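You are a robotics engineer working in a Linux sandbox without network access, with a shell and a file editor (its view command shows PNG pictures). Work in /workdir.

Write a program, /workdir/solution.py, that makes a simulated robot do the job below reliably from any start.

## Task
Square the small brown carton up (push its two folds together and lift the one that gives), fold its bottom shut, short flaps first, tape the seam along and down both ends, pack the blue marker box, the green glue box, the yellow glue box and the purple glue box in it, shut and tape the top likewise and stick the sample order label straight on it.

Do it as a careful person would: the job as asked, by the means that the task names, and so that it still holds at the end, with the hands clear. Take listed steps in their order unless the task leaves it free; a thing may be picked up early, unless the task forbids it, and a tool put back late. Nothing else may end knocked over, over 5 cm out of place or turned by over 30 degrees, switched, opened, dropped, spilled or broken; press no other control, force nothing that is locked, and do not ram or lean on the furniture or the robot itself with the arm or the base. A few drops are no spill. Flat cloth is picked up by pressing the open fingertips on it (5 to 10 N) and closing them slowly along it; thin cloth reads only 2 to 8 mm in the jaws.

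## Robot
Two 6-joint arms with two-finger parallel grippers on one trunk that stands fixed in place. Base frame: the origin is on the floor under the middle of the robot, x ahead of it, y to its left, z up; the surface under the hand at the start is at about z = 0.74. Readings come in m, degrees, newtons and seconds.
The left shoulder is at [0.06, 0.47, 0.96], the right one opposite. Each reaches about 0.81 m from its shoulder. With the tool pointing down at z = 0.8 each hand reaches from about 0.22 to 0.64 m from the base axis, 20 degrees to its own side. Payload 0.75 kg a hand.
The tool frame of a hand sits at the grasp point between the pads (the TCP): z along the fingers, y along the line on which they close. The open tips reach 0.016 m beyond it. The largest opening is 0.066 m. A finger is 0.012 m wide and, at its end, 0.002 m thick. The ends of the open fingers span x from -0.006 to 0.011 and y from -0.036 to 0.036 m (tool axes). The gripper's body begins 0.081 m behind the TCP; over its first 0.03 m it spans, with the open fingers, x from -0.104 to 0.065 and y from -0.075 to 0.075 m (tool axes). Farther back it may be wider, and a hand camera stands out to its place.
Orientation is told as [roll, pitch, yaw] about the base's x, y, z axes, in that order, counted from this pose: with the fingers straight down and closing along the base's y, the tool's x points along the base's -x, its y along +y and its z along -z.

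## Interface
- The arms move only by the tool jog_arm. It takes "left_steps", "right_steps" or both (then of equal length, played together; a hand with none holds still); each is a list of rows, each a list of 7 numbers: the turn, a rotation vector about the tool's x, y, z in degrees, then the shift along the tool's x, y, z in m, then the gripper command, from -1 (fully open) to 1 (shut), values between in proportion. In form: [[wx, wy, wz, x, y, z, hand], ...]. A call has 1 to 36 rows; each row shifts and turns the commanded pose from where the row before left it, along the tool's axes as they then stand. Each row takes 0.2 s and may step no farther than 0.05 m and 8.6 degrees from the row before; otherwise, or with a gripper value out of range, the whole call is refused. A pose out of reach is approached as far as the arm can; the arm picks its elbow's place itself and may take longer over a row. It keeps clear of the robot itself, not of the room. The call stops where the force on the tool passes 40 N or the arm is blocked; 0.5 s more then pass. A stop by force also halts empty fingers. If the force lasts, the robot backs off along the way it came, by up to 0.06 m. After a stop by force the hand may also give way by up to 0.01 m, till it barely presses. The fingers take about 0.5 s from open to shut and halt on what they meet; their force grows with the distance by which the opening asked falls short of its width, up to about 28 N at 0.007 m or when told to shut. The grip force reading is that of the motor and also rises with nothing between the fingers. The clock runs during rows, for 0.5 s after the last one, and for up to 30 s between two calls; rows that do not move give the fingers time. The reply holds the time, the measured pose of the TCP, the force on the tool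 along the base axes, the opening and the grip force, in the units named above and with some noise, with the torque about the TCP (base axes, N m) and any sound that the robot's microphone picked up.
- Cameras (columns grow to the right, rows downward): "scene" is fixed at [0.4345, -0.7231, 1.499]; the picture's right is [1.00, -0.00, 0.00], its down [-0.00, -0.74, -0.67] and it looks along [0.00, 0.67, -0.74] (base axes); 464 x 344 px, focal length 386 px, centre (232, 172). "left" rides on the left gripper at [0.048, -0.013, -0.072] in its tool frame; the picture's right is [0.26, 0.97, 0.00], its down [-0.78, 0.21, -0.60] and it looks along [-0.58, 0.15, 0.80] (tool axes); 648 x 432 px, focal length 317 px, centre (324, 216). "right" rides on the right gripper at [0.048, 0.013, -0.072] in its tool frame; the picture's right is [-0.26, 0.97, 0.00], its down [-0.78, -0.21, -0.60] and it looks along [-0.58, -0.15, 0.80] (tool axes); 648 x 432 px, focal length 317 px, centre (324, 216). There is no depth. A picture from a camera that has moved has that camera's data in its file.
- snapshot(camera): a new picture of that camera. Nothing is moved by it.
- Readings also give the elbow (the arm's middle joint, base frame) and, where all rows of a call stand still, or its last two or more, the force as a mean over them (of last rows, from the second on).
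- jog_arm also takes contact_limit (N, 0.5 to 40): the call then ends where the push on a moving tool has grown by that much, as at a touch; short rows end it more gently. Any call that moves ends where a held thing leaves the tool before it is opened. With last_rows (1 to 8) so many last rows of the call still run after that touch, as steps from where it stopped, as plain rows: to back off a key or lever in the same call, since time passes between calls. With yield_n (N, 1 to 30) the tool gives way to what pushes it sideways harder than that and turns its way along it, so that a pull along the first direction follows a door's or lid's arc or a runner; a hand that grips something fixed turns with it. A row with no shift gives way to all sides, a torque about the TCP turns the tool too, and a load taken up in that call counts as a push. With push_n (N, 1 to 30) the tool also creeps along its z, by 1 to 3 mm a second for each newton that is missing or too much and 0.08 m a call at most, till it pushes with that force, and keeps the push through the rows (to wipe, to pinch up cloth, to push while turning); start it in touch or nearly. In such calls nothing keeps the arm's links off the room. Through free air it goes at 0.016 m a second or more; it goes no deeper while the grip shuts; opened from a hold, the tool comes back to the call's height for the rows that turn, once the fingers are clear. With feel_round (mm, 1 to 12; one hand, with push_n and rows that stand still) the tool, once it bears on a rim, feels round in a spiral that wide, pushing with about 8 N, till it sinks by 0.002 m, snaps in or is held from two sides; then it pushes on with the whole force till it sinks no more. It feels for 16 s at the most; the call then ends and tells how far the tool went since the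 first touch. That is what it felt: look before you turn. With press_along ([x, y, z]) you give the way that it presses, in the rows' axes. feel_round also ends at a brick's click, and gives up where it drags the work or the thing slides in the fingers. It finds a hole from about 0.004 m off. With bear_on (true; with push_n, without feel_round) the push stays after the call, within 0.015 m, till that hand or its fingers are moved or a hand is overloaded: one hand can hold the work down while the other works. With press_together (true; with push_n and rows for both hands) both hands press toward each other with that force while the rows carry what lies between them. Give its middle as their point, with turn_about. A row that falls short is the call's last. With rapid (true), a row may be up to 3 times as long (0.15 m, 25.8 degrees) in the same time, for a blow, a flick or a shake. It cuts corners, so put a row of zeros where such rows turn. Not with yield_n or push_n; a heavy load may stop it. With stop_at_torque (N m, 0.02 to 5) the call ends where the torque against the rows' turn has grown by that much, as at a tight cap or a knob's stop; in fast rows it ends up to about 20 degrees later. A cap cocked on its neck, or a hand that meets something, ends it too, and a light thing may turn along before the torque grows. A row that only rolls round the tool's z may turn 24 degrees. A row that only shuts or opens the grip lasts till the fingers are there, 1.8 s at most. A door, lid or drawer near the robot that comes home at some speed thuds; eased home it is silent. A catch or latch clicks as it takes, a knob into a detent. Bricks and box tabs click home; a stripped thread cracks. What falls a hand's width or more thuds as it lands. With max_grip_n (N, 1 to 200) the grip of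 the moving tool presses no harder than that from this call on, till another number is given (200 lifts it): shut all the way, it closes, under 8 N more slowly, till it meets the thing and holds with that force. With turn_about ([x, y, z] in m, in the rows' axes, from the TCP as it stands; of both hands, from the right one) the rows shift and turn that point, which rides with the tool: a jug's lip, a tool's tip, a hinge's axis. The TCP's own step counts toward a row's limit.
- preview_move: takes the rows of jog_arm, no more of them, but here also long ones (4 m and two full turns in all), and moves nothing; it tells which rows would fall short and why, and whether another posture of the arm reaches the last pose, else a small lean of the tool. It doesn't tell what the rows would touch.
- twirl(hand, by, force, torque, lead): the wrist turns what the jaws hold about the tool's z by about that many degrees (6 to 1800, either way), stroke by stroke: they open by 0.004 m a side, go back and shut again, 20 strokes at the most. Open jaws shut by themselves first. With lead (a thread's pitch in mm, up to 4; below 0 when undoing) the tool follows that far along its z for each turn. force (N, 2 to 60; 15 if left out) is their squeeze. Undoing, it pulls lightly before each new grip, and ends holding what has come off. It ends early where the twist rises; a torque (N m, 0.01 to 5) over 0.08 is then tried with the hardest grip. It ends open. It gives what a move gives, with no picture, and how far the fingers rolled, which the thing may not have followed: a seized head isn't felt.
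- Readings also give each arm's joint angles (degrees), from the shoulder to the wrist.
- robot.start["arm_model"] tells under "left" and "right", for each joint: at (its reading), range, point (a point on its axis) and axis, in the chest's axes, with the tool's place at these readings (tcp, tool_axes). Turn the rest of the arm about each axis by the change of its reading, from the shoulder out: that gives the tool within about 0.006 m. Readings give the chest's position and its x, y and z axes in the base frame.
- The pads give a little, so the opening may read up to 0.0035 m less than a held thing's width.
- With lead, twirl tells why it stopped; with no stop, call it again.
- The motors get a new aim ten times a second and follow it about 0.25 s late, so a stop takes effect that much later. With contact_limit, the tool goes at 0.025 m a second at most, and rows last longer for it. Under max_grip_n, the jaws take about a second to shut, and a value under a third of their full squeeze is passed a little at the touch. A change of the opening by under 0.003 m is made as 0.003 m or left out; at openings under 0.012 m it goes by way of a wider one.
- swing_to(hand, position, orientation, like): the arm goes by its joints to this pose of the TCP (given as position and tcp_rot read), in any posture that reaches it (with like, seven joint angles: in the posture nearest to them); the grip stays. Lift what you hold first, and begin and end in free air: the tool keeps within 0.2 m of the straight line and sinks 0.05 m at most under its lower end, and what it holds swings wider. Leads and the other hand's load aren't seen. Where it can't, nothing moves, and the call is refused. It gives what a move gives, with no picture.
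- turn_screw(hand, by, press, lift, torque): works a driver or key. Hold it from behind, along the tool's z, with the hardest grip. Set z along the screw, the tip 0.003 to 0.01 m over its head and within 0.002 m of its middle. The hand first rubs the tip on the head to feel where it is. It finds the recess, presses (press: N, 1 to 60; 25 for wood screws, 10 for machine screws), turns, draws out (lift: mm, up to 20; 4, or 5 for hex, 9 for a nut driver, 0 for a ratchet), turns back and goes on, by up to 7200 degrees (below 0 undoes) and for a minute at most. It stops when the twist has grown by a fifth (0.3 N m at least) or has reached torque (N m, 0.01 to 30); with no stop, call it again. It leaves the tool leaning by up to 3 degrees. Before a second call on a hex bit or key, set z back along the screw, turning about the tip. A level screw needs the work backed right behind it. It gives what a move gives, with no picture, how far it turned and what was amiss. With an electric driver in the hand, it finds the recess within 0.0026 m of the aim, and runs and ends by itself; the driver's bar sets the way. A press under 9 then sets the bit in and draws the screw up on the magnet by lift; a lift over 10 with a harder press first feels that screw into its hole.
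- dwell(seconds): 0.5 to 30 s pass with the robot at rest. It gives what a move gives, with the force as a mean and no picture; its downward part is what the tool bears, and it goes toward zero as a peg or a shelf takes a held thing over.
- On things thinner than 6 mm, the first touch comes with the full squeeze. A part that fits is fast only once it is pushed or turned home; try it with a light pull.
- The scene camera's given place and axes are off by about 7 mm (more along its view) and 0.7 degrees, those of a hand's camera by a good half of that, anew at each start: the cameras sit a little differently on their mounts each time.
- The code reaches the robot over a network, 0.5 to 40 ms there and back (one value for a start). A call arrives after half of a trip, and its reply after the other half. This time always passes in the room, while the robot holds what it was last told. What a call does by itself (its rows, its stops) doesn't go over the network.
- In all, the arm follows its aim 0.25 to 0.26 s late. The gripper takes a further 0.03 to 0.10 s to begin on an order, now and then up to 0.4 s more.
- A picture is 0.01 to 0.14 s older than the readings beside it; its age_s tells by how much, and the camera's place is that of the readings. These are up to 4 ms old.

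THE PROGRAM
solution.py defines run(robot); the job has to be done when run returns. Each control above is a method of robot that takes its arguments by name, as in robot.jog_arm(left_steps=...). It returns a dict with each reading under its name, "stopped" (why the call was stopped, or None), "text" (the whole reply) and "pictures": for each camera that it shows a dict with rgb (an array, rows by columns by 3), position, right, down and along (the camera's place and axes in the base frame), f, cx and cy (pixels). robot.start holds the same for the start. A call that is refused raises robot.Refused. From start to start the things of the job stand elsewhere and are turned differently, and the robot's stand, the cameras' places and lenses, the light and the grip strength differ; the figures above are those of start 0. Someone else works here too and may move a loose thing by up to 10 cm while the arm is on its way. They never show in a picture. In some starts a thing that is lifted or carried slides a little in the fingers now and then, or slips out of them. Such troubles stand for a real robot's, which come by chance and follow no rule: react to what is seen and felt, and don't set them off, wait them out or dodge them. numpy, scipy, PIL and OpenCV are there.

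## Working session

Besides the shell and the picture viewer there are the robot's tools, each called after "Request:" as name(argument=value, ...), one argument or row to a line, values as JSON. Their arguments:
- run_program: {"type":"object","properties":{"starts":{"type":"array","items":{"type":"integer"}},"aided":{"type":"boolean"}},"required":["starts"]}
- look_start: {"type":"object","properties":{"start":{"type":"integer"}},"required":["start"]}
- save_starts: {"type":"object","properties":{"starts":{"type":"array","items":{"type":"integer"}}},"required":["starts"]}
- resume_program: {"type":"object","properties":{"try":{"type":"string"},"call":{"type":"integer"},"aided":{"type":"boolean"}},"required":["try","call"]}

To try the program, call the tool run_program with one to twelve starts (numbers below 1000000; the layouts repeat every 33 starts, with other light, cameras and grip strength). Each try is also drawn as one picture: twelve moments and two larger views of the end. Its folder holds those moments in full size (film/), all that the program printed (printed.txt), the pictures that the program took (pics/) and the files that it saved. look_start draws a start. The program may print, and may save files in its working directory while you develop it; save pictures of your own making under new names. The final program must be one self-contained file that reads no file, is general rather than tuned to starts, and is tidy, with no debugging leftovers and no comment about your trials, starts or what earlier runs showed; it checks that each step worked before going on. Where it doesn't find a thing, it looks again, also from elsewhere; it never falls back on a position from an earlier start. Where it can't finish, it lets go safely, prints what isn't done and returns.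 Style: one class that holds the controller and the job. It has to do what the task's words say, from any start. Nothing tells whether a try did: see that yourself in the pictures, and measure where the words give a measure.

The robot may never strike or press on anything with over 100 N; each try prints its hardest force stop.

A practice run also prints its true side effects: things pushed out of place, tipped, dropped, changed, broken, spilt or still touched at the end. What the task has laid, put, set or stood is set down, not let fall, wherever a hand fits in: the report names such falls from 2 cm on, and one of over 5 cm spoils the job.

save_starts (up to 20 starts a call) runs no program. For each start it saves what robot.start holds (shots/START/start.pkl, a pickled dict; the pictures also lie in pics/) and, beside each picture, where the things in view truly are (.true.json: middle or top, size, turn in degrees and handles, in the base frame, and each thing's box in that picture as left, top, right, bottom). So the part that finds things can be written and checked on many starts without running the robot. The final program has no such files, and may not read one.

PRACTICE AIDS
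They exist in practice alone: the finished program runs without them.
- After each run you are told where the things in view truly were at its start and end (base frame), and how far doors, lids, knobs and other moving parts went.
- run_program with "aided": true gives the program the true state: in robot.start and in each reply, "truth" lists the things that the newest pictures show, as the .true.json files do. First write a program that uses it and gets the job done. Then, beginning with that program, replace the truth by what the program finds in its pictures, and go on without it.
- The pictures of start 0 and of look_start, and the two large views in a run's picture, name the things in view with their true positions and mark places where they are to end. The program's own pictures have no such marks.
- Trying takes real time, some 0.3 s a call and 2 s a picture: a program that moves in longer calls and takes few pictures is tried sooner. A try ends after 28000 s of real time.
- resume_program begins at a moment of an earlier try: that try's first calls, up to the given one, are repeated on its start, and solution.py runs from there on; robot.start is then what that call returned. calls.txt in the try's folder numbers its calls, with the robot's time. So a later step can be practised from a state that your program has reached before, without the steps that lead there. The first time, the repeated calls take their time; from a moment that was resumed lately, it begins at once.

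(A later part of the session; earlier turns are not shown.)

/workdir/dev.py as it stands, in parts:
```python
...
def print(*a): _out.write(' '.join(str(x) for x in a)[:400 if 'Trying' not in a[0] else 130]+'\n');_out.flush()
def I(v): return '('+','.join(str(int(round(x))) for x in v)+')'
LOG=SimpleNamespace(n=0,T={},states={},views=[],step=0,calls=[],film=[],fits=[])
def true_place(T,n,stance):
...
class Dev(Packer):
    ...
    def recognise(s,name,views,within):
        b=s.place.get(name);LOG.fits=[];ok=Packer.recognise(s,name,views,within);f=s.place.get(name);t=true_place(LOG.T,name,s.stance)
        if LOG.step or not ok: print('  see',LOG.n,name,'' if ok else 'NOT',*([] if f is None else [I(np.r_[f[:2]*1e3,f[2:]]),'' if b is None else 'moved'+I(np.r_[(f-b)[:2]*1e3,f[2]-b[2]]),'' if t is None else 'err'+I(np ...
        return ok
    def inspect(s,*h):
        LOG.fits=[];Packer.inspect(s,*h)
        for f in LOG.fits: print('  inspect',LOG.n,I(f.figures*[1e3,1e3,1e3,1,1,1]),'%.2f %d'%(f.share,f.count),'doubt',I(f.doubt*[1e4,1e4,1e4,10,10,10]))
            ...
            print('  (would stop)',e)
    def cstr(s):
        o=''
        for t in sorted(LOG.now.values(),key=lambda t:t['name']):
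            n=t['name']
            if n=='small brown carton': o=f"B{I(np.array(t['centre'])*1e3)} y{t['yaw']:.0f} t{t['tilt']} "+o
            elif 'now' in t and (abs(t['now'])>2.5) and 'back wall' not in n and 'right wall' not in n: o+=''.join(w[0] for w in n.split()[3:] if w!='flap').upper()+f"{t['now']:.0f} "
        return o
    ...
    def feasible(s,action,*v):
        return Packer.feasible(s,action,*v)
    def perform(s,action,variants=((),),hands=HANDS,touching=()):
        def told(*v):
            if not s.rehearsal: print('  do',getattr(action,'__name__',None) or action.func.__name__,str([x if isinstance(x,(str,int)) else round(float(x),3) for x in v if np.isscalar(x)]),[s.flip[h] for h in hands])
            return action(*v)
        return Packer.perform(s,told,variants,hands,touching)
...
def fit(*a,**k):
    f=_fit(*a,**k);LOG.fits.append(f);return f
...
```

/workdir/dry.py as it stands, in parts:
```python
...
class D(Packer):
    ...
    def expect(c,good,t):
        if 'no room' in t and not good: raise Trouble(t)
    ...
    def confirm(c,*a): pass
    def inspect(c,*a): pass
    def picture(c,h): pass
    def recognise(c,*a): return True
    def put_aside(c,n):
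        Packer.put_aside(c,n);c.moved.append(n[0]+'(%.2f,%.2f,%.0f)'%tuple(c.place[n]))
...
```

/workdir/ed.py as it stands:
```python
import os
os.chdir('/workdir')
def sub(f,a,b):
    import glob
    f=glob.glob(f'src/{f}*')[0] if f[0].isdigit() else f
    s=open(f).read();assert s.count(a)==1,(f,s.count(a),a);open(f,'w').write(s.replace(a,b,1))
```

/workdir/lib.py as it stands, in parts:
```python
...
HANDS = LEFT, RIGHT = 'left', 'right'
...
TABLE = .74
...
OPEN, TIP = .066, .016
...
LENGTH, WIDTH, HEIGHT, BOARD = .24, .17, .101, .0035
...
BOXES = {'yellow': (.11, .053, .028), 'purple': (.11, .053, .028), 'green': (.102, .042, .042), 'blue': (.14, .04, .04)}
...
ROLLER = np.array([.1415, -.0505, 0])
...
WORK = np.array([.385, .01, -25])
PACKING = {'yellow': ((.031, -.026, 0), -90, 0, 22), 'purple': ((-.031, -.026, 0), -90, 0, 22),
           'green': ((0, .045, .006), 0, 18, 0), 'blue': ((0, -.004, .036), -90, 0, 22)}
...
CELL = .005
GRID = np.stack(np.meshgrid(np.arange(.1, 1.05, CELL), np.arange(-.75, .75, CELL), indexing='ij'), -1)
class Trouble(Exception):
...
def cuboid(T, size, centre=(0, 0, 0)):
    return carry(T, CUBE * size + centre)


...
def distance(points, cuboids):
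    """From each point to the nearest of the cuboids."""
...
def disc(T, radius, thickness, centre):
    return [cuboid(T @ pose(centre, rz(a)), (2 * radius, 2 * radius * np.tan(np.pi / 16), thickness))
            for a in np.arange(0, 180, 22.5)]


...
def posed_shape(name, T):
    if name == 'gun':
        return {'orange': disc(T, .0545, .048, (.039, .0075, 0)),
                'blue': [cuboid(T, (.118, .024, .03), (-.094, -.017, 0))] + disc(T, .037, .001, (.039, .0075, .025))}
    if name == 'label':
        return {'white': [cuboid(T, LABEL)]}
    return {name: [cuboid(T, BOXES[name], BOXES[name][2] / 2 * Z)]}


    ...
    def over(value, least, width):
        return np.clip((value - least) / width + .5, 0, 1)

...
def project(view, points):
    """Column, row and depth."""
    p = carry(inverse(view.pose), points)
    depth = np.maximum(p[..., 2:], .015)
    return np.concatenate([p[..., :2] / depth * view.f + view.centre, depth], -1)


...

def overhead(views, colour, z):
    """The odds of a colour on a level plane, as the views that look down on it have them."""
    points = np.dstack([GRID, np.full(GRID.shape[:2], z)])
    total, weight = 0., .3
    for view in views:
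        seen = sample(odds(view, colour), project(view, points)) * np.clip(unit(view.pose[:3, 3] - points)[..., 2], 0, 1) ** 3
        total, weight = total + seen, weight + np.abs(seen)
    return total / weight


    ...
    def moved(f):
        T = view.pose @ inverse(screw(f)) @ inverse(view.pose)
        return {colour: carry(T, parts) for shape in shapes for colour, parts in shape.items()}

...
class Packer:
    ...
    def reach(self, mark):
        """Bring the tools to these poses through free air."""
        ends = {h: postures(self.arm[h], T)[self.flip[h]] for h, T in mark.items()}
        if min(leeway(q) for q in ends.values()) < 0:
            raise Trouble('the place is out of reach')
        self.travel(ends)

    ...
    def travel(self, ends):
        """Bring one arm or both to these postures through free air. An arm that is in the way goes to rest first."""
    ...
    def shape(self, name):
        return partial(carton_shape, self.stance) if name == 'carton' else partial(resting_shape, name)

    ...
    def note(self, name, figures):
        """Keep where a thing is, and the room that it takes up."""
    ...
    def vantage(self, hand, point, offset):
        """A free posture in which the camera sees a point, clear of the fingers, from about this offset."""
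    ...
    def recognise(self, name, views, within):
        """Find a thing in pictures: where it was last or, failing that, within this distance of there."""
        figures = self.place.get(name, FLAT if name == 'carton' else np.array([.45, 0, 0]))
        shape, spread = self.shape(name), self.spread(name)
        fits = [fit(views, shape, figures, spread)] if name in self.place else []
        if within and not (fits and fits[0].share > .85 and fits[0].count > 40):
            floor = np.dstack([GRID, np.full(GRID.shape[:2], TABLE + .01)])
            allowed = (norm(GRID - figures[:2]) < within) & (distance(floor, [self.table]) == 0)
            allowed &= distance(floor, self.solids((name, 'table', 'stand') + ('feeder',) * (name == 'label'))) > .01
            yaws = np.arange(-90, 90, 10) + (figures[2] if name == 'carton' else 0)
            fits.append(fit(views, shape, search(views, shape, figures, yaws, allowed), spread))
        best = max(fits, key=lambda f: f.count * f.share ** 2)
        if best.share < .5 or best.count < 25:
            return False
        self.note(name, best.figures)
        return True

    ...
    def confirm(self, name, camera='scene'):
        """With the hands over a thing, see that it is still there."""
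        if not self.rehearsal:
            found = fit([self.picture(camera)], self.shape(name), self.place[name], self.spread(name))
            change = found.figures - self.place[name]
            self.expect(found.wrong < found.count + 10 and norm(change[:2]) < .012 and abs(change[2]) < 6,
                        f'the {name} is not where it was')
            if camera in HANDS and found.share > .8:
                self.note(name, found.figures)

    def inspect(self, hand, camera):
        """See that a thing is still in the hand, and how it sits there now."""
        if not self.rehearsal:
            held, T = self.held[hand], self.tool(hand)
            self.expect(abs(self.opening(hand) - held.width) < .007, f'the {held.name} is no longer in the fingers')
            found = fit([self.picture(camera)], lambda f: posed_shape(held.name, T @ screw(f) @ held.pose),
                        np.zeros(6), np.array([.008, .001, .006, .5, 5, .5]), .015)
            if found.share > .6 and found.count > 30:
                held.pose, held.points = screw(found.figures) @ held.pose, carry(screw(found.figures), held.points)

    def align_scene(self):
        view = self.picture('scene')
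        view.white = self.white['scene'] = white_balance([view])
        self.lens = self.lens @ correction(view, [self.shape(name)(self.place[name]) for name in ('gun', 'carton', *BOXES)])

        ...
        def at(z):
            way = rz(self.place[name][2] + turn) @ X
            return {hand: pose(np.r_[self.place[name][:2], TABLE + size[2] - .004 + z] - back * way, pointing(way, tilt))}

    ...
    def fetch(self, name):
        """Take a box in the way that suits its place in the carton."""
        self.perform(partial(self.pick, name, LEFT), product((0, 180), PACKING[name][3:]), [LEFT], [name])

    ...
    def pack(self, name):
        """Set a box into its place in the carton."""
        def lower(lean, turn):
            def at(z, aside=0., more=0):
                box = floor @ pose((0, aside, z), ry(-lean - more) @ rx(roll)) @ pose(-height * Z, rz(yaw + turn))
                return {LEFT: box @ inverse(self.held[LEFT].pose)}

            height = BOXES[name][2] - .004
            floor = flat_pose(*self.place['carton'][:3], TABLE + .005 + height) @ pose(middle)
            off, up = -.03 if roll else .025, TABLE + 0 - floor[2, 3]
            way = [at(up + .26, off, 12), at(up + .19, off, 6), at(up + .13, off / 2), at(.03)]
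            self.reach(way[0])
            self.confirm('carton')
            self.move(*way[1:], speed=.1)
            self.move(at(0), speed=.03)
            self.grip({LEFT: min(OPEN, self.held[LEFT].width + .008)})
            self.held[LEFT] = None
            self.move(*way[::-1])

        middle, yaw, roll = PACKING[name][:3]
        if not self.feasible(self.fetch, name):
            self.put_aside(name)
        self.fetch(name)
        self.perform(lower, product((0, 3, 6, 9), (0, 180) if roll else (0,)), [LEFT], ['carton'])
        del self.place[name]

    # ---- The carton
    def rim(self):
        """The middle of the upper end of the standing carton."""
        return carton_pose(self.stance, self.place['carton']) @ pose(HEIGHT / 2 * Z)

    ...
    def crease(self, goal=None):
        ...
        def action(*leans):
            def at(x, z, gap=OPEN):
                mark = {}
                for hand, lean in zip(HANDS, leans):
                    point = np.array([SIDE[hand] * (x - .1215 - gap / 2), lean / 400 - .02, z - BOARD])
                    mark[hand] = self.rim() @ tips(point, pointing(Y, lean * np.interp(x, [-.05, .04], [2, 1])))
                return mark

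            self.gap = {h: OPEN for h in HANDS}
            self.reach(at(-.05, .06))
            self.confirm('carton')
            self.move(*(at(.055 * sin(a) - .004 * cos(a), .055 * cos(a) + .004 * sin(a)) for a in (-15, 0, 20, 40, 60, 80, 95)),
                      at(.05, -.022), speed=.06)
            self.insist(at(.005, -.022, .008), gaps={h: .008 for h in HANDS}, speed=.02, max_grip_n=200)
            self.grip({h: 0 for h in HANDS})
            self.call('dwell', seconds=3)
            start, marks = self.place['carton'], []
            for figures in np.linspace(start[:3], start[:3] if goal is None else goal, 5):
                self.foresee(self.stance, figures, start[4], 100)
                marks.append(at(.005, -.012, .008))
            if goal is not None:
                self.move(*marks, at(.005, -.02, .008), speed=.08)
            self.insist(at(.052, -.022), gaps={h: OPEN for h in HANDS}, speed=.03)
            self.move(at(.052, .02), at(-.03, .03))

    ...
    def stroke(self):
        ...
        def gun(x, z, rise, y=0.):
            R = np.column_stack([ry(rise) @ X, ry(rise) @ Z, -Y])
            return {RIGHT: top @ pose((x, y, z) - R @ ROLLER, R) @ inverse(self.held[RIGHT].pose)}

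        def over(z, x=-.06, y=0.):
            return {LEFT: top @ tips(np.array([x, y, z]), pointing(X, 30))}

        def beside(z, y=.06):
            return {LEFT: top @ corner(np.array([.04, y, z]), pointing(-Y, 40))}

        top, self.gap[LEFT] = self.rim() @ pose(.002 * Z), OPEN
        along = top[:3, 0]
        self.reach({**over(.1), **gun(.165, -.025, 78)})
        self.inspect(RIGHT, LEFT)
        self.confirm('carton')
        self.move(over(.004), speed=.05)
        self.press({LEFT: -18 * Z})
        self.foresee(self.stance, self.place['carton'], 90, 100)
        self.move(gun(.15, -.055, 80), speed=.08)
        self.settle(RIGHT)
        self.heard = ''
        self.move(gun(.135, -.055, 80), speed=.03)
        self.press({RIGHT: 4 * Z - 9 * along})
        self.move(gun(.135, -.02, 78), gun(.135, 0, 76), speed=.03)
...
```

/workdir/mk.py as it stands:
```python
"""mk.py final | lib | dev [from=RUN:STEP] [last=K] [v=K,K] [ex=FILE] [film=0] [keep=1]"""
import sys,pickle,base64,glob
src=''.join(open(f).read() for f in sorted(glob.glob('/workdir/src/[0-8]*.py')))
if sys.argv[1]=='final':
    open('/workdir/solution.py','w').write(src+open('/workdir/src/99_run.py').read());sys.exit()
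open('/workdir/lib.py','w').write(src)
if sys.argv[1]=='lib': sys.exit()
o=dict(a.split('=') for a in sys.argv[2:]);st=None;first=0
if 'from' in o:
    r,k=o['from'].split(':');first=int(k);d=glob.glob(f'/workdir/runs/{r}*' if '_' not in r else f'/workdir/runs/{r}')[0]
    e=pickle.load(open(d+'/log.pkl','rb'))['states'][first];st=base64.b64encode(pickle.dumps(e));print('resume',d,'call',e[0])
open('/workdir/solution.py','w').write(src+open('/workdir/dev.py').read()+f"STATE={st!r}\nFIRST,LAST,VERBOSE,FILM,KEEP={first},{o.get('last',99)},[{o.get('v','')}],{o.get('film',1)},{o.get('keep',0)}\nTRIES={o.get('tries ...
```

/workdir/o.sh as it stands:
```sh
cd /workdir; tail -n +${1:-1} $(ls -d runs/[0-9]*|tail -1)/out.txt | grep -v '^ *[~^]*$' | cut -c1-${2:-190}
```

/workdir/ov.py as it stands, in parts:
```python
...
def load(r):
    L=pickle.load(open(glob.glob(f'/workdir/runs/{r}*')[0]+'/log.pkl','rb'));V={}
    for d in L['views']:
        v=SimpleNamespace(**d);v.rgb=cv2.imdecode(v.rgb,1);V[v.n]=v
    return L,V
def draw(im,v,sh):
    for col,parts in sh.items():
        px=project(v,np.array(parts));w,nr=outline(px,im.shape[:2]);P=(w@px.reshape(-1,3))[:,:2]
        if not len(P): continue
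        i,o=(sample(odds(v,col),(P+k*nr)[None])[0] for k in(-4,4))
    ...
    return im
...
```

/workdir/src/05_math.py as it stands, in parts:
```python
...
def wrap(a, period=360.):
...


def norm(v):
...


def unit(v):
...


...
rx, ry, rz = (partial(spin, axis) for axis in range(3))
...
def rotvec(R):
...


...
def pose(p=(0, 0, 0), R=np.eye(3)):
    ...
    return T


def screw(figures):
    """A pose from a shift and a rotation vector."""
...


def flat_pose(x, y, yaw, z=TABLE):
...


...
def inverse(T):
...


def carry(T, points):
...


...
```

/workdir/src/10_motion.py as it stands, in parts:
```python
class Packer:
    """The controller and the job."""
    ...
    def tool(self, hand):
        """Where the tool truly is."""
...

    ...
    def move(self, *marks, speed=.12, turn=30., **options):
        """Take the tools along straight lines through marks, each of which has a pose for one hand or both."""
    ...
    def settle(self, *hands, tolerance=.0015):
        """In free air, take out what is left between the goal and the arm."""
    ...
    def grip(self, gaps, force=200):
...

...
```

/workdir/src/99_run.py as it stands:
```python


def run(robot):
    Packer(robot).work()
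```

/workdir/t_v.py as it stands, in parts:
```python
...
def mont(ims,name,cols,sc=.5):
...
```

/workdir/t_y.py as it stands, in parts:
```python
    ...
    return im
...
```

View /workdir/v/a.png

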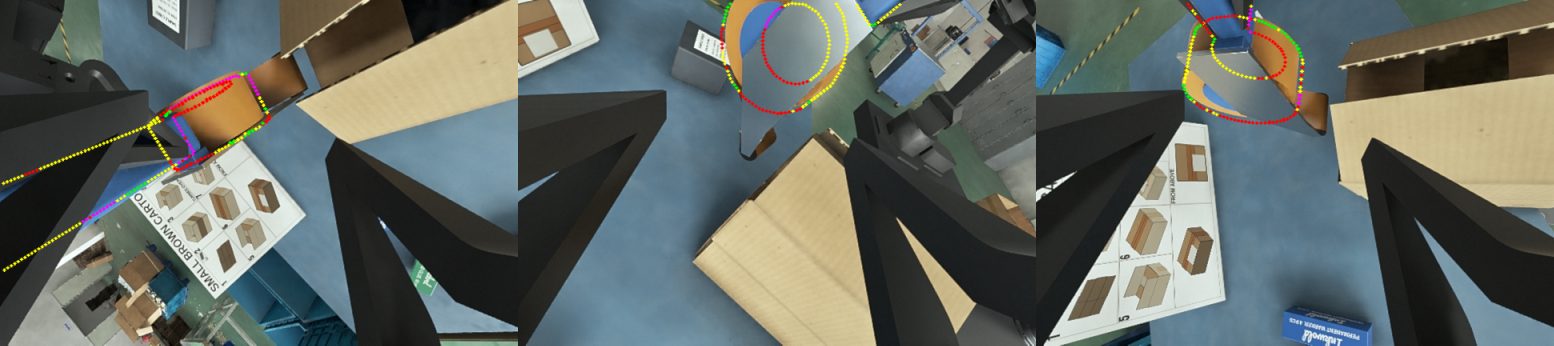

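```bash
cd /workdir; python3 mk.py lib; cat > /tmp/t.py <<'E'
import sys;sys.path.insert(0,'/workdir')
from ov import *
from t_y import wire
def trueG(v,T):
    t=T['blue tape gun'];A=v.tool[RIGHT];y=A[:3,1]*np.sign(v.held[RIGHT].pose[1,1]);d=np.array(t['centre'])-t['handles'][0];x=unit(d-y*(d@y))
    return pose(t['centre'],np.c_[x,y,np.cross(x,y)])@pose(R=rz(np.degrees(np.arcsin(d@y/norm(d))-np.arcsin(.017/norm(d)))))
def sh(G): return {'orange':disc(G,.0545,.048,(.039,.0075,0))+[cuboid(G@pose((.1,-.0525,0),rz(-7)),(.09,.004,.048))]}
W=[]
for r,n in(('074',187),('073',191)):
    L,V=load(r);v=V[n];G=trueG(v,v.truth if 'blue tape gun' in v.truth else L['T']);M=v.tool[RIGHT]@v.held[RIGHT].pose
    F=inverse(M)@G;print(F[:3,3]*1e3,rotvec(F[:3,:3]),carry(F,ROLLER)-ROLLER)
    im=v.rgb.copy();draw(im,v,sh(G));c=project(v,carry(G,(.07,-.02,0)))[:2].astype(int)
    W.append(cv2.resize(cv2.getRectSubPix(im,(260,260),tuple(map(float,c))),None,fx=2.5,fy=2.5))
    T=v.tool[RIGHT];H=v.held[RIGHT].pose
    f=fit([v],lambda f:sh(T@screw(f)@H),np.zeros(6),np.array([.004,.001,.004,.5,5,.5]),.015);print(f.figures,f.count,f.wrong,(carry(inverse(G)@T@screw(f.figures)@H,ROLLER)-ROLLER)*1e3)
mont(W,'/workdir/v/a.png',2,1)
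E
python3 /tmp/t.py
```

```text
[0.4  1.02 4.83] [ 0.   -1.7  -0.09] [0.   0.   0.01]
[ 0.    0.   -0.   -0.01  0.5   0.02] 72 30 [-0.75 -0.93 -5.07]
[-0.3   0.91 -3.34] [0.   1.91 0.17] [-0.    0.   -0.01]
[-0.    0.    0.   -0.03 -2.2   0.05] 67 15 [ 3.79 -1.62 -2.15]
```

View /workdir/v/a.png

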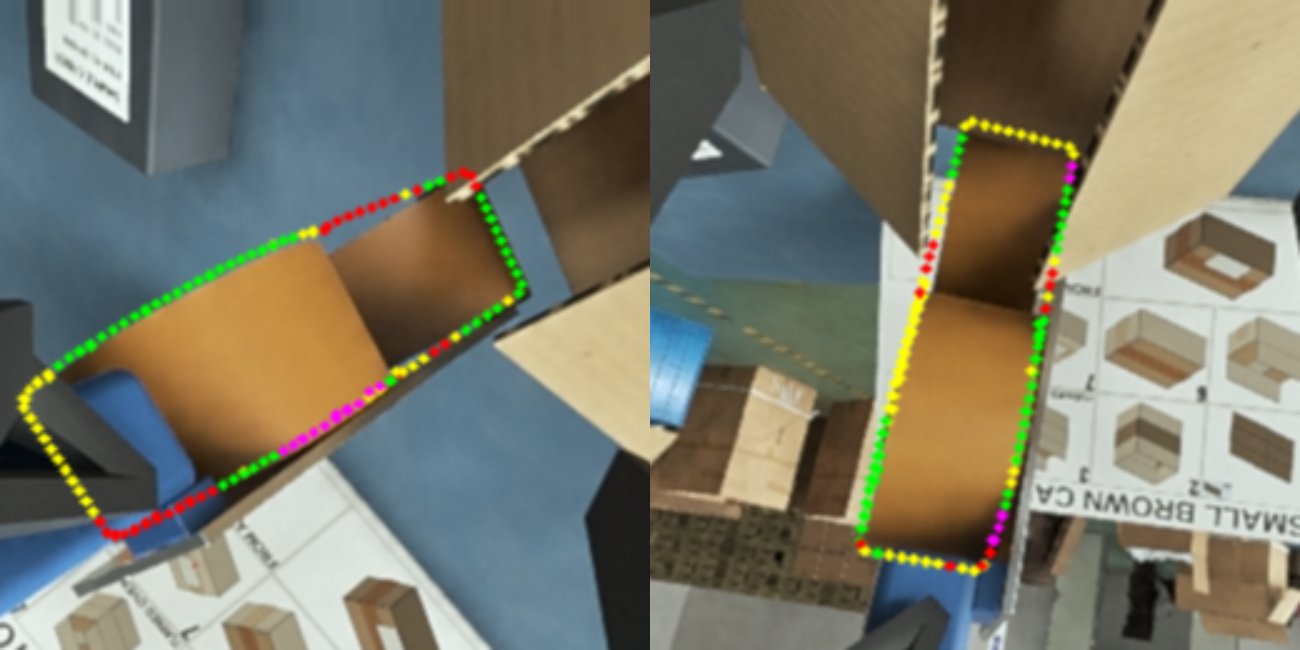

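```bash
cd /workdir; sed -i 's/cuboid(G@pose((.1,-.0525,0),rz(-7)),(.09,.004,.048))\]/cuboid(G@pose((.109,-.012,0),rz(-60)),(.1,.002,.048)),cuboid(G,(.02,.02,.048),ROLLER)]/' /tmp/t.py; python3 /tmp/t.py
```

```text
[0.4  1.02 4.83] [ 0.   -1.7  -0.09] [0.   0.   0.01]
[-0.   -0.   -0.    0.17  1.82 -0.1 ] 89 30 [-3.13  0.11 -1.95]
[-0.3   0.91 -3.34] [0.   1.91 0.17] [-0.    0.   -0.01]
[-0.    0.    0.   -0.02 -1.96  0.09] 67 16 [ 3.72 -1.68 -1.61]
```

View /workdir/v/a.png

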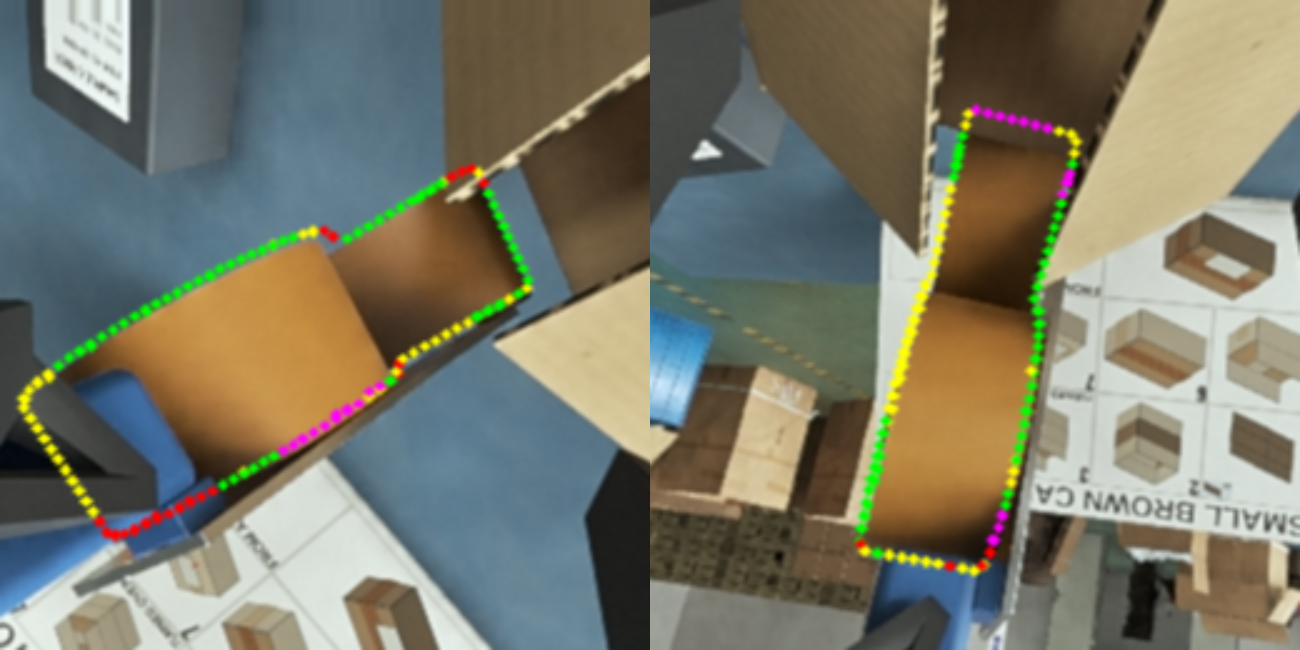

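```bash
cd /workdir && python3 - <<'E'
from ed import *
sub('06',"""        return {'orange': disc(T, .0545, .048, (.039, .0075, 0)),
""","""        leader = [cuboid(T @ pose((.109, -.012, 0), rz(-60)), (.1, .002, .048)), cuboid(T, (.02, .02, .048), ROLLER)]
        return {'orange': disc(T, .0545, .048, (.039, .0075, 0)) + leader,
""")
sub('30','''        if not self.rehearsal:
            held, T = self.held[hand], self.tool(hand)
''','''        def shape(figures):
            return dict(list(posed_shape(held.name, T @ screw(figures) @ held.pose).items())[:1])

        held, T = self.held[hand], self.tool(hand)
        if not self.rehearsal:
''')
sub('30','''            found = fit([self.picture(camera)], lambda f: posed_shape(held.name, T @ screw(f) @ held.pose),
                        np.zeros(6), np.array([.008, .001, .006, .5, 5, .5]), .015)''','''            found = fit([self.picture(camera)], shape, np.zeros(6), np.array([.005, .001, .005, .5, 5, .5]), .015)''')
sub('30',"for name in ('gun', 'carton', *BOXES)])","for name in self.place if name != 'label'])")
sub('60','self.reach({**over(.1), **gun(.165, -.025, 78)})','self.reach({**over(.15), **gun(.165, -.025, 78)})')
sub('60','self.move(over(.004), speed=.05)','self.move(over(.06))\n        self.move(over(.004), speed=.05)')
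E
python3 mk.py lib && OMP_NUM_THREADS=1 python3 dry.py 26 && python3 mk.py dev from=073:14 v=16,18 lenient=1 tries=1
```

```text
26 [  0.49  -0.13 -84.  ]->[  0.45  -0.06 -91.  ] y(0.38,0.46,-90) g(0.36,0.46,-90) b(0.36,0.44,-90) ok 8s
resume /workdir/runs/073_start26 call 383
```

Request:
resume_program(
  try="073_start26",
  call=383,
  aided=true,
)

```text
start 26: the program ran to its end; ended at 667 s after 22 calls; force stops 0; side effects: none; picture: runs/075_start26/film.png
truly, at the start (base frame, m): small brown carton middle [0.478, -0.049, 0.742], turned -84.0 degrees; blue marker box middle [0.68, 0.209, 0.76], turned -24.0 degrees; small brown carton inside top [0.433, -0.054, 0.828], turned -84.0 degrees; green glue box middle [0.718, 0.331, 0.761], turned 36.0 degrees; yellow glue box middle [0.544, 0.165, 0.754], turned -94.0 degrees; purple glue box middle [0.562, 0.355, 0.754], turned -4.0 degrees; sample order label middle [0.636, -0.388, 0.815], turned -79.0 degrees; small brown carton left bottom flap middle [0.385, -0.024, 0.749], turned to 0.0 degrees (shut 90.0, open 0.0); small brown carton front bottom flap middle [0.385, -0.059, 0.742], turned to 0.0 degrees (shut 90.0, open 0.0); small brown carton back bottom flap middle [0.402, -0.228, 0.752], turned to 0.0 degrees (shut 90.0, open 0.0); small brown carton left wall middle [0.474, -0.015, 0.749], turned to 2.0 degrees (shut 90.0, open 0.0); small brown carton back wall middle [0.496, -0.218, 0.752], turned to 178.0 degrees (shut 90.0, open 0.0); small brown carton left top flap middle [0.564, -0.005, 0.749], turned to 0.0 degrees (shut 90.0, open 0.0); small brown carton front top flap middle [0.571, -0.04, 0.742], turned to 0.0 degrees (shut 90.0, open 0.0); small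 brown carton back top flap middle [0.589, -0.209, 0.752], turned to 0.0 degrees (shut 90.0, open 0.0)
truly, at the end (base frame, m): small brown carton middle [0.347, -0.068, 0.792], turned 151.0 degrees; sample order label middle [0.636, -0.388, 0.815], turned -79.0 degrees; small brown carton back top flap middle [0.431, 0.101, 0.884], turned to -20.4 degrees (shut 90.0, open 0.0); small brown carton front top flap middle [0.339, -0.081, 0.884], turned to -20.2 degrees (shut 90.0, open 0.0); blue tape gun middle [0.538, -0.532, 0.769], turned 2.0 degrees
truly, parts that move: small brown carton left bottom flap turns from 90 (shut) to 0 (open) degrees: 0 at the start, 0 to 104.8 on the way, 89.9 at the end; small brown carton front bottom flap turns from 90 (shut) to 0 (open) degrees: 0 at the start, 0 to 90.6 on the way, 90.2 at the end; small brown carton back bottom flap turns from 90 (shut) to 0 (open) degrees: 0 at the start, 0 to 90.6 on the way, 90.2 at the end; small brown carton left wall turns from 90 (shut) to 0 (open) degrees: 2 at the start, 2 to 87.7 on the way, 87.7 at the end; small brown carton back wall turns from 90 (shut) to 0 (open) degrees: 178 at the start, 92.3 to 178 on the way, 92.3 at the end; small brown carton left top flap turns from 90 (shut) to 0 (open) degrees: 0 at the start, -40 to 167.8 on the way, 100.6 at the end; small brown carton front top flap turns from 90 (shut) to 0 (open) degrees: 0 at the start, -40.6 to 2.3 on the way, -20.2 at the end; small brown carton back top flap turns from 90 (shut) to 0 (open) degrees: 0 at the start, -41.2 to 2.4 on the way, -20.4 at the end
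```

```bash
/workdir/o.sh 1 | sed 's/LT10. //; s/RT10. //; s/LW88 //; s/BB9. //; s/FB9. //'
```

```text
scene (-1,4,-4) (-5,-3,-2) 0.8794326241134752 124
== 14 fold the short top flaps n384 t625
  do action [0, 18] [0, 0]
  conf 387 carton (1,-1,0) 86 0
STOP 389 stopped in row 6 (right hand): the held thing left the tool; the commanded pose is now the measured one
STOP 390 stopped in row 4 (right hand): the held thing left the tool; the commanded pose is now the measured one
STOP 391 stopped in row 4 (right hand): the held thing left the tool; the commanded pose is now the measured one
STOP 392 stopped in row 4 (right hand): the held thing left the tool; the commanded pose is now the measured one
Trying to fold the short top flaps: the fingers keep losing their hold
[401] end B(347,-68,792) y151 t90 BT-20 FT-20 LB90 RB90 RT74 
Not done: fold the short top flaps; fold the long top flaps; tape the top; put the gun back; stick the label on; take the hands away
time 667.0 calls 405
```

```bash
cd /workdir; python3 - <<'E'
import pickle,lib
from lib import *
L=pickle.load(open('/workdir/runs/075_start26/log.pkl','rb'))
for n,name,r,g in L['calls'][3:12]: print(n,name,r['time'],*[(r[h+'_position'],r[h+'_finger_gap'],r[h+'_grasp_force'],r[h+'_ft_force']) for h in HANDS])
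E
grep -n "left the\|def deep\|def pinch" -r ex/e*.py ex/h.py | head; cat ex/e3.py | head -40; ls runs/075*/film; python3 -c "
import cv2,glob,numpy as np
f=sorted(glob.glob('/workdir/runs/075*/film/*'));print(cv2.imread(f[0]).shape)"
```

```text
387 snapshot 634.7 ([0.1932, 0.0868, 0.9142], 0.066, 0.1, [-0.8, 0.1, 0.3]) ([0.582, -0.0695, 0.9197], 0.0656, 0.0, [-6.0, -5.7, 1.4])
388 jog_arm 638.9 ([0.2869, 0.0409, 0.8382], 0.066, 0.1, [1.0, -1.3, 6.2]) ([0.496, -0.0182, 0.8415], 0.0656, 0.0, [2.1, -0.6, 6.2])
389 jog_arm 641.0 ([0.2791, 0.0481, 0.8364], 0.0332, 32.7, [0.3, -1.6, 2.7]) ([0.5012, -0.0221, 0.8362], 0.009, 6.4, [-3.1, -2.7, -0.9])
390 jog_arm 642.8 ([0.2791, 0.0485, 0.8364], 0.0332, 32.7, [0.4, -1.6, 2.3]) ([0.5017, -0.0219, 0.836], 0.0084, 4.2, [-4.6, -3.5, 0.0])
391 jog_arm 644.5 ([0.2789, 0.0485, 0.8364], 0.0328, 32.9, [0.1, -0.6, 4.5]) ([0.5017, -0.0218, 0.8358], 0.0084, 4.2, [-5.3, -2.8, 0.8])
392 jog_arm 646.3 ([0.2789, 0.0485, 0.8365], 0.0326, 33.0, [-0.7, -0.3, 5.0]) ([0.5018, -0.0217, 0.8356], 0.0084, 3.6, [-3.9, -3.4, -0.4])
393 jog_arm 648.2 ([0.2788, 0.0483, 0.8367], 0.0526, 0.1, [2.0, -1.9, 2.5]) ([0.5016, -0.0216, 0.8358], 0.0084, 4.3, [-4.3, -3.4, -0.2])
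394 jog_arm 650.1 ([0.2789, 0.0483, 0.8367], 0.0528, 0.1, [1.4, -2.1, 2.5]) ([0.5009, -0.0213, 0.8363], 0.0286, 1.0, [-3.8, -2.4, 0.9])
395 jog_arm 651.5 ([0.2777, 0.0498, 0.8669], 0.0526, 0.1, [0.5, -0.5, -2.6]) ([0.5007, -0.0211, 0.8365], 0.0286, 0.8, [-3.7, -2.4, 1.8])
ex/h.py:57:def pinch(C,g,end=-1,off=0.,back=0.,inset=.012):
def job(c):
    o,u,v=upright(c);o[2]=.745
    def grasp(t,tilt,sg,z):
        p=np.array(t['centre']);p[2]=.74+t['size'][2]+z
        return pose(p,tool(rz(t['yaw'])@X*sg,tilt))
    P=lambda G:[shifted(G,.12*Z),shifted(G,.05*Z),G,shifted(G,.07*Z)]
    def pick(ways,t):
        q,w=first(c,LEFT,ways);c.gap[LEFT]=OPEN;c.sweep({LEFT:[q]});c.move({LEFT:w[1]});c.settle([LEFT]);c.move({LEFT:w[2]},speed=.08);c.grip({LEFT:0},rows=6,max_grip_n=10);c.tell('grip',[LEFT]);c.move({LEFT:w[3]});return w
    if DRY(c): c.T['blue marker box']['centre']=[.56,.22,.76];c.T['green glue box']['centre']=[.598,.472,.761]
    for name,du,dv,z in(('yellow glue box',.031,-.026,0),('purple glue box',-.031,-.026,0),('green glue box',0,.052,.006),('blue marker box',0,-.004,.036)):
        c.snap('scene');t=c.T[name];g='green' in name;tl=0 if g else 22
        pick([P(grasp(t,tl,sg,-.004)) for sg in(1,-1)],t)
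        p=o+du*u+dv*v+(z+t["size"][2]-.004)*Z
        def at(z,lean,sg=1): return pose(p-(.007*v if g else 0)+(z-p[2])*Z,rot(-v*lean)@(rot(u*18)@tool(u*sg,0) if g else tool(-v,tl)))
        q,w=first(c,LEFT,[[shifted(at(1.02,l+12,sg),.2*v-.1*u),shifted(at(1.0,l+12,sg),(-.03 if g else .025)*v),shifted(at(.93,l+6,sg),(-.03 if g else .02)*v),shifted(at(.87,l,sg),(-.02 if g else .01)*v),at(p[2]+.03,l,sg),at(p[2],l,sg)] for l in(0,3,6,9) for sg in (1,-1)])
        c.move({LEFT:shifted(c.target(LEFT),.14*Z-.06*X)});c.sweep({LEFT:[q]});c.move({LEFT:w[1:5]},speed=.1);c.snap('scene');c.tell('over',[LEFT]);c.move({LEFT:w[5]},speed=.03)
        c.grip({LEFT:min(OPEN,c.opening(LEFT)+.010)});c.tell('open',[LEFT]);c.move({LEFT:w[4::-1]});c.snap('scene')
    c.sweep({LEFT:[lookq(c,LEFT,o+.03*v-.1*u+.35*Z,o)]});c.gap[LEFT]=OPEN;c.snap(LEFT);c.tell('packed')
    o,u,v=upright(c);o[2]=.744
    for n in('yellow glue box','purple glue box','blue marker box','green glue box'):
        t=c.T[n];r=np.array(t['centre'])-o;print('   ',n[:6],I(np.array([r@u,r@v,r[2]])*1e3),t['yaw'],t['tilt'])
    o[2]=.839
    LE={LEFT:(0,-v,.0),RIGHT:(18,-v,.02)}
    def at(h,x,z,gap=OPEN):
        t,xx,w=LE[h];t=t*np.interp(x,[-.05,.04],[2,1]);return tips(o-SIDE[h]*u*(.1215-x+gap/2)+w*v+Z*z,frame(-Z*cos(t)+v*sin(t),xx))
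    def arc(h,a,r=.055): return at(h,r*sin(a)-.004*cos(a),r*cos(a)+.004*sin(a))
    W={h:[at(h,-.05,.12),at(h,-.05,.055)]+[arc(h,a) for a in(-15,0,20,40,60,80,95)]+[at(h,.05,-.022)] for h in HANDS}
    B=lambda *a:{h:at(h,*a) for h in HANDS}
    c.sweep({h:[first(c,h,[W[h]])[0]] for h in HANDS});c.move({h:W[h][1] for h in HANDS});c.move({h:W[h][2:] for h in HANDS},speed=.06);c.snap('scene');c.tell('short')
    c.move(B(.005,-.022,.008),gaps={h:.008 for h in HANDS},speed=.02,hold=10,max_grip_n=200);c.snap('scene');c.tell('pinch 8')
    c.move(B(.052,-.022),gaps={h:OPEN for h in HANDS},speed=.03);c.move(seq([B(.052,.02),B(.0,.06),B(0,.12)]));c.snap('scene');c.tell('free')
    o,u,v=upright(c,False);o[2]=.843
    tl=lambda a:np.interp(a,[0,70],[20,34])
    W=seq([{h:shifted(T,.08*Z) for h,T in long2(o,v,-38,25).items()}]+[long2(o,v,a,tl(a),.062) for a in (-38,-15,0,15,30,45,60,75,92)])
    c.sweep({h:[first(c,h,[W[h]])[0]] for h in HANDS});c.move({h:W[h][1] for h in HANDS});c.move({h:W[h][2:] for h in HANDS},speed=.05);c.call('dwell',seconds=4);c.snap('scene');c.tell('shut')
    c.move(seq([long2(o,v,a,tl(a),.062) for a in(75,50,30)]),speed=.08);c.snap('scene');c.tell('free')
    o,u,v=upright(c,False);o[2]=.845
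    Hd=lambda z:tips(o-.06*u+z*Z,tool(u,30))
    c.move({h:shifted(c.target(h),.05*Z+SIDE[h]*.04*v) for h in HANDS})
    c.gop({RIGHT:down((.4,-.45,1.0),0)});c.gop({LEFT:Hd(.10)});c.settle([LEFT])
00_257s.png
01_289s.png
02_321s.png
03_339s.png
04_387s.png
05_435s.png
06_483s.png
07_545s.png
08_606s.png
09_625s.png
10_635s.png
11_667s.png
(400, 640, 3)
```

```bash
cd /workdir && python3 - <<'E'
from ed import *
sub('00',"'yellow': ((.031, -.026, 0), -90, 0, 22), 'purple': ((-.031, -.026, 0), -90, 0, 22)","'yellow': ((.035, -.026, 0), -90, 0, 22), 'purple': ((-.035, -.026, 0), -90, 0, 22)")
sub('40','''            self.move(at(0), speed=.03)
            self.grip({LEFT: min(OPEN, self.held[LEFT].width + .008)})''','''            self.settle(LEFT)
            self.move(at(0), speed=.03)
            self.grip({LEFT: self.held[LEFT].width + .006})''')
sub('40','''        if not self.feasible(self.fetch, name):
            self.put_aside(name)
        self.fetch(name)
        self.perform(lower, product((0, 3, 6, 9), (0, 180) if roll else (0,)), [LEFT], ['carton'])
        del self.place[name]
''','''        if name in self.world:
            if not self.feasible(self.fetch, name):
                self.put_aside(name)
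            self.fetch(name)
        if self.held[LEFT]:
            self.perform(lower, product((0, 3, 6, 9), (0, 180) if roll else (0,)), [LEFT], ['carton'])
        self.look_inside(name)

    def look_inside(self, name):
        """See that a box lies in the carton, and whether that has moved."""
        self.gap[LEFT] = OPEN
        self.travel({LEFT: self.vantage(LEFT, self.rim()[:3, 3], np.array([-.02, .03, .33]))})
        view = self.picture(LEFT)
        self.recognise('carton', [view], .1)
        inside = distance(level(TABLE), [cuboid(self.rim(), (LENGTH, WIDTH, 1))]) == 0
        if np.sum(overhead([view], name, TABLE + .05)[inside] > .2) * CELL ** 2 < .001:
            self.note(name, self.place['carton'][:3])
            self.expect(False, f'the {name} box is not in the carton')
        del self.place[name]
''')
sub('40','off, up = -.03 if roll else .025, TABLE + 0 - floor[2, 3]','off, up = -.03 if roll else .025, TABLE - floor[2, 3]')
sub('08','''def overhead(views, colour, z):
    """The odds of a colour on a level plane, as the views that look down on it have them."""
    points = np.dstack([GRID, np.full(GRID.shape[:2], z)])
    total, weight = 0., .3
''','''def level(z):
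    return np.dstack([GRID, np.full(GRID.shape[:2], z)])


def overhead(views, colour, z):
    """The odds of a colour on a level plane, as the views that look down on it have them."""
    points, total, weight = level(z), 0., .3
''')
sub('30','floor = np.dstack([GRID, np.full(GRID.shape[:2], TABLE + .01)])','floor = level(TABLE + .01)')
sub('50','gaps={h: .008 for h in HANDS}, speed=.02, max_grip_n=200)\n            self.grip({h: 0 for h in HANDS})\n','gaps={h: 0 for h in HANDS}, speed=.02, max_grip_n=200)\n')
sub('dry.py','''    def inspect(c,*a): pass''','''    def inspect(c,*a): pass
    def look_inside(c,n): c.gap[LEFT]=OPEN;c.travel({LEFT:c.vantage(LEFT,c.rim()[:3,3],np.array([-.02,.03,.33]))})''')
sub('dev.py','''    def cstr(s):''','''    def look_inside(s,n):
        try: Packer.look_inside(s,n)
        finally:
            f=true_place(LOG.T,'carton','upright');o='  inside'
            for b in BOXES:
                t=[t for k,t in LOG.now.items() if k.startswith(b) and 'box' in k]
                if t and f is not None and b not in s.world: f[2]=wrap(f[2],180);o+=' '+b[0]+I(np.r_[carry(inverse(flat_pose(*f)),t[0]['centre'])*1e3,wrap(t[0]['yaw']-f[2],180),t[0]['tilt']])
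            print(o)
    def cstr(s):''')
E
python3 mk.py lib && OMP_NUM_THREADS=1 python3 dry.py 26 && python3 mk.py dev from=073:10 v=16,18 lenient=1 tries=1
```

```text
26 [  0.49  -0.13 -84.  ]->[  0.45  -0.06 -91.  ] y(0.38,0.46,-90) g(0.36,0.46,-90) b(0.36,0.44,-90) ok 8s
resume /workdir/runs/073_start26 call 293
```

Request:
resume_program(
  try="073_start26",
  call=293,
  aided=true,
)

```text
start 26: the program ran to its end; ended at 561 s after 54 calls; force stops 0; side effects: green glue box was let fall 3 cm into its place; picture: runs/076_start26/film.png
truly, at the start (base frame, m): small brown carton middle [0.478, -0.049, 0.742], turned -84.0 degrees; blue marker box middle [0.68, 0.209, 0.76], turned -24.0 degrees; small brown carton inside top [0.433, -0.054, 0.828], turned -84.0 degrees; green glue box middle [0.718, 0.331, 0.761], turned 36.0 degrees; yellow glue box middle [0.544, 0.165, 0.754], turned -94.0 degrees; purple glue box middle [0.562, 0.355, 0.754], turned -4.0 degrees; sample order label middle [0.636, -0.388, 0.815], turned -79.0 degrees; small brown carton left bottom flap middle [0.385, -0.024, 0.749], turned to 0.0 degrees (shut 90.0, open 0.0); small brown carton front bottom flap middle [0.385, -0.059, 0.742], turned to 0.0 degrees (shut 90.0, open 0.0); small brown carton back bottom flap middle [0.402, -0.228, 0.752], turned to 0.0 degrees (shut 90.0, open 0.0); small brown carton left wall middle [0.474, -0.015, 0.749], turned to 2.0 degrees (shut 90.0, open 0.0); small brown carton back wall middle [0.496, -0.218, 0.752], turned to 178.0 degrees (shut 90.0, open 0.0); small brown carton left top flap middle [0.564, -0.005, 0.749], turned to 0.0 degrees (shut 90.0, open 0.0); small brown carton front top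 flap middle [0.571, -0.04, 0.742], turned to 0.0 degrees (shut 90.0, open 0.0); small brown carton back top flap middle [0.589, -0.209, 0.752], turned to 0.0 degrees (shut 90.0, open 0.0)
truly, at the end (base frame, m): small brown carton middle [0.351, -0.07, 0.792], turned 153.0 degrees; blue marker box middle [0.68, 0.209, 0.76], turned -24.0 degrees; green glue box middle [0.699, 0.313, 0.761], turned 45.0 degrees; sample order label middle [0.636, -0.388, 0.815], turned -79.0 degrees; small brown carton front top flap middle [0.344, -0.083, 0.884], turned to -20.2 degrees (shut 90.0, open 0.0); blue tape gun middle [0.538, -0.532, 0.769], turned 2.0 degrees; small brown carton right top flap middle [0.264, 0.07, 0.88], turned to -19.5 degrees (shut 90.0, open 0.0); small brown carton left top flap middle [0.509, -0.051, 0.88], turned to -20.0 degrees (shut 90.0, open 0.0)
truly, parts that move: small brown carton left bottom flap turns from 90 (shut) to 0 (open) degrees: 0 at the start, 0 to 104.8 on the way, 93.8 at the end; small brown carton front bottom flap turns from 90 (shut) to 0 (open) degrees: 0 at the start, 0 to 90.6 on the way, 90.4 at the end; small brown carton back bottom flap turns from 90 (shut) to 0 (open) degrees: 0 at the start, 0 to 90.6 on the way, 90.3 at the end; small brown carton left wall turns from 90 (shut) to 0 (open) degrees: 2 at the start, 2 to 87.7 on the way, 87.7 at the end; small brown carton back wall turns from 90 (shut) to 0 (open) degrees: 178 at the start, 92.3 to 178 on the way, 92.3 at the end; small brown carton left top flap turns from 90 (shut) to 0 (open) degrees: 0 at the start, -40 to 0.8 on the way, -20 at the end; small brown carton front top flap turns from 90 (shut) to 0 (open) degrees: 0 at the start, -40.6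 to 2.3 on the way, -20.2 at the end; small brown carton back top flap turns from 90 (shut) to 0 (open) degrees: 0 at the start, -41.2 to 2.4 on the way, -20.5 at the end
```

```bash
/workdir/o.sh 1 | sed 's/LT10. //; s/RT10. //; s/LW88 //; s/BB9. //; s/FB9. //; s/[LR]B9. //g'
```

```text
scene (-3,4,-2) (-4,-2,-2) 0.9406392694063926 206
== 10 pack the yellow box n294 t464
  do pick [0, 22] [0]
  conf 297 yellow (1,1,0) 67 0
  inspect 303 (0,0,1,0,-1,0) 0.99 119 doubt (15,5,10,5,8,5)
  do lower [0, 0] [0]
  conf 305 carton (-4,2,0) 75 6
  see 311 carton  (384,12,-26,91,-17,-32,-20,-24) moved(-4,-1,0) err(-2,2,1) 0.99 151
  inside y(31,-25,26,-89,20)
[312] end B(351,-69,792) y153 t90 BT-20 FT-20 LT-20 RB102 RT-20 
== 11 pack the purple box n312 t499
  do pick [0, 22] [0]
  conf 314 purple (-1,-1,0) 69 0
  inspect 319 (-2,0,3,0,-1,0) 0.99 133 doubt (9,4,7,5,7,4)
  do lower [0, 0] [0]
  conf 321 carton (0,1,-1) 84 1
  see 327 carton  (384,11,-26,91,-28,-33,-21,-22) moved(-1,-1,0) err(-3,2,1) 0.99 124
  inside y(32,-25,26,-88,19) p(-38,-27,23,-88,1)
[328] end B(351,-70,792) y153 t90 BT-20 FT-20 LT-20 RT-20 
== 12 pack the green box n328 t531
  do carry_off ['left', 0, 35, 0.025] [0]
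  conf 330 green (-1,-2,0) 50 0
STOP 337 stopped in row 4 (left hand): the held thing left the tool; the commanded pose is now the measured one
Trying to pack the green box: stopped in row 4 (left hand): the held thing left the tool; the commanded pose is now the measured o
[344] end B(351,-70,792) y153 t90 BT-20 LT-20 
Not done: pack the green box; pack the blue box; fold the short top flaps; fold the long top flaps; tape the top; put the gun back; stick the label on; take the hands away
time 560.7 calls 347
```

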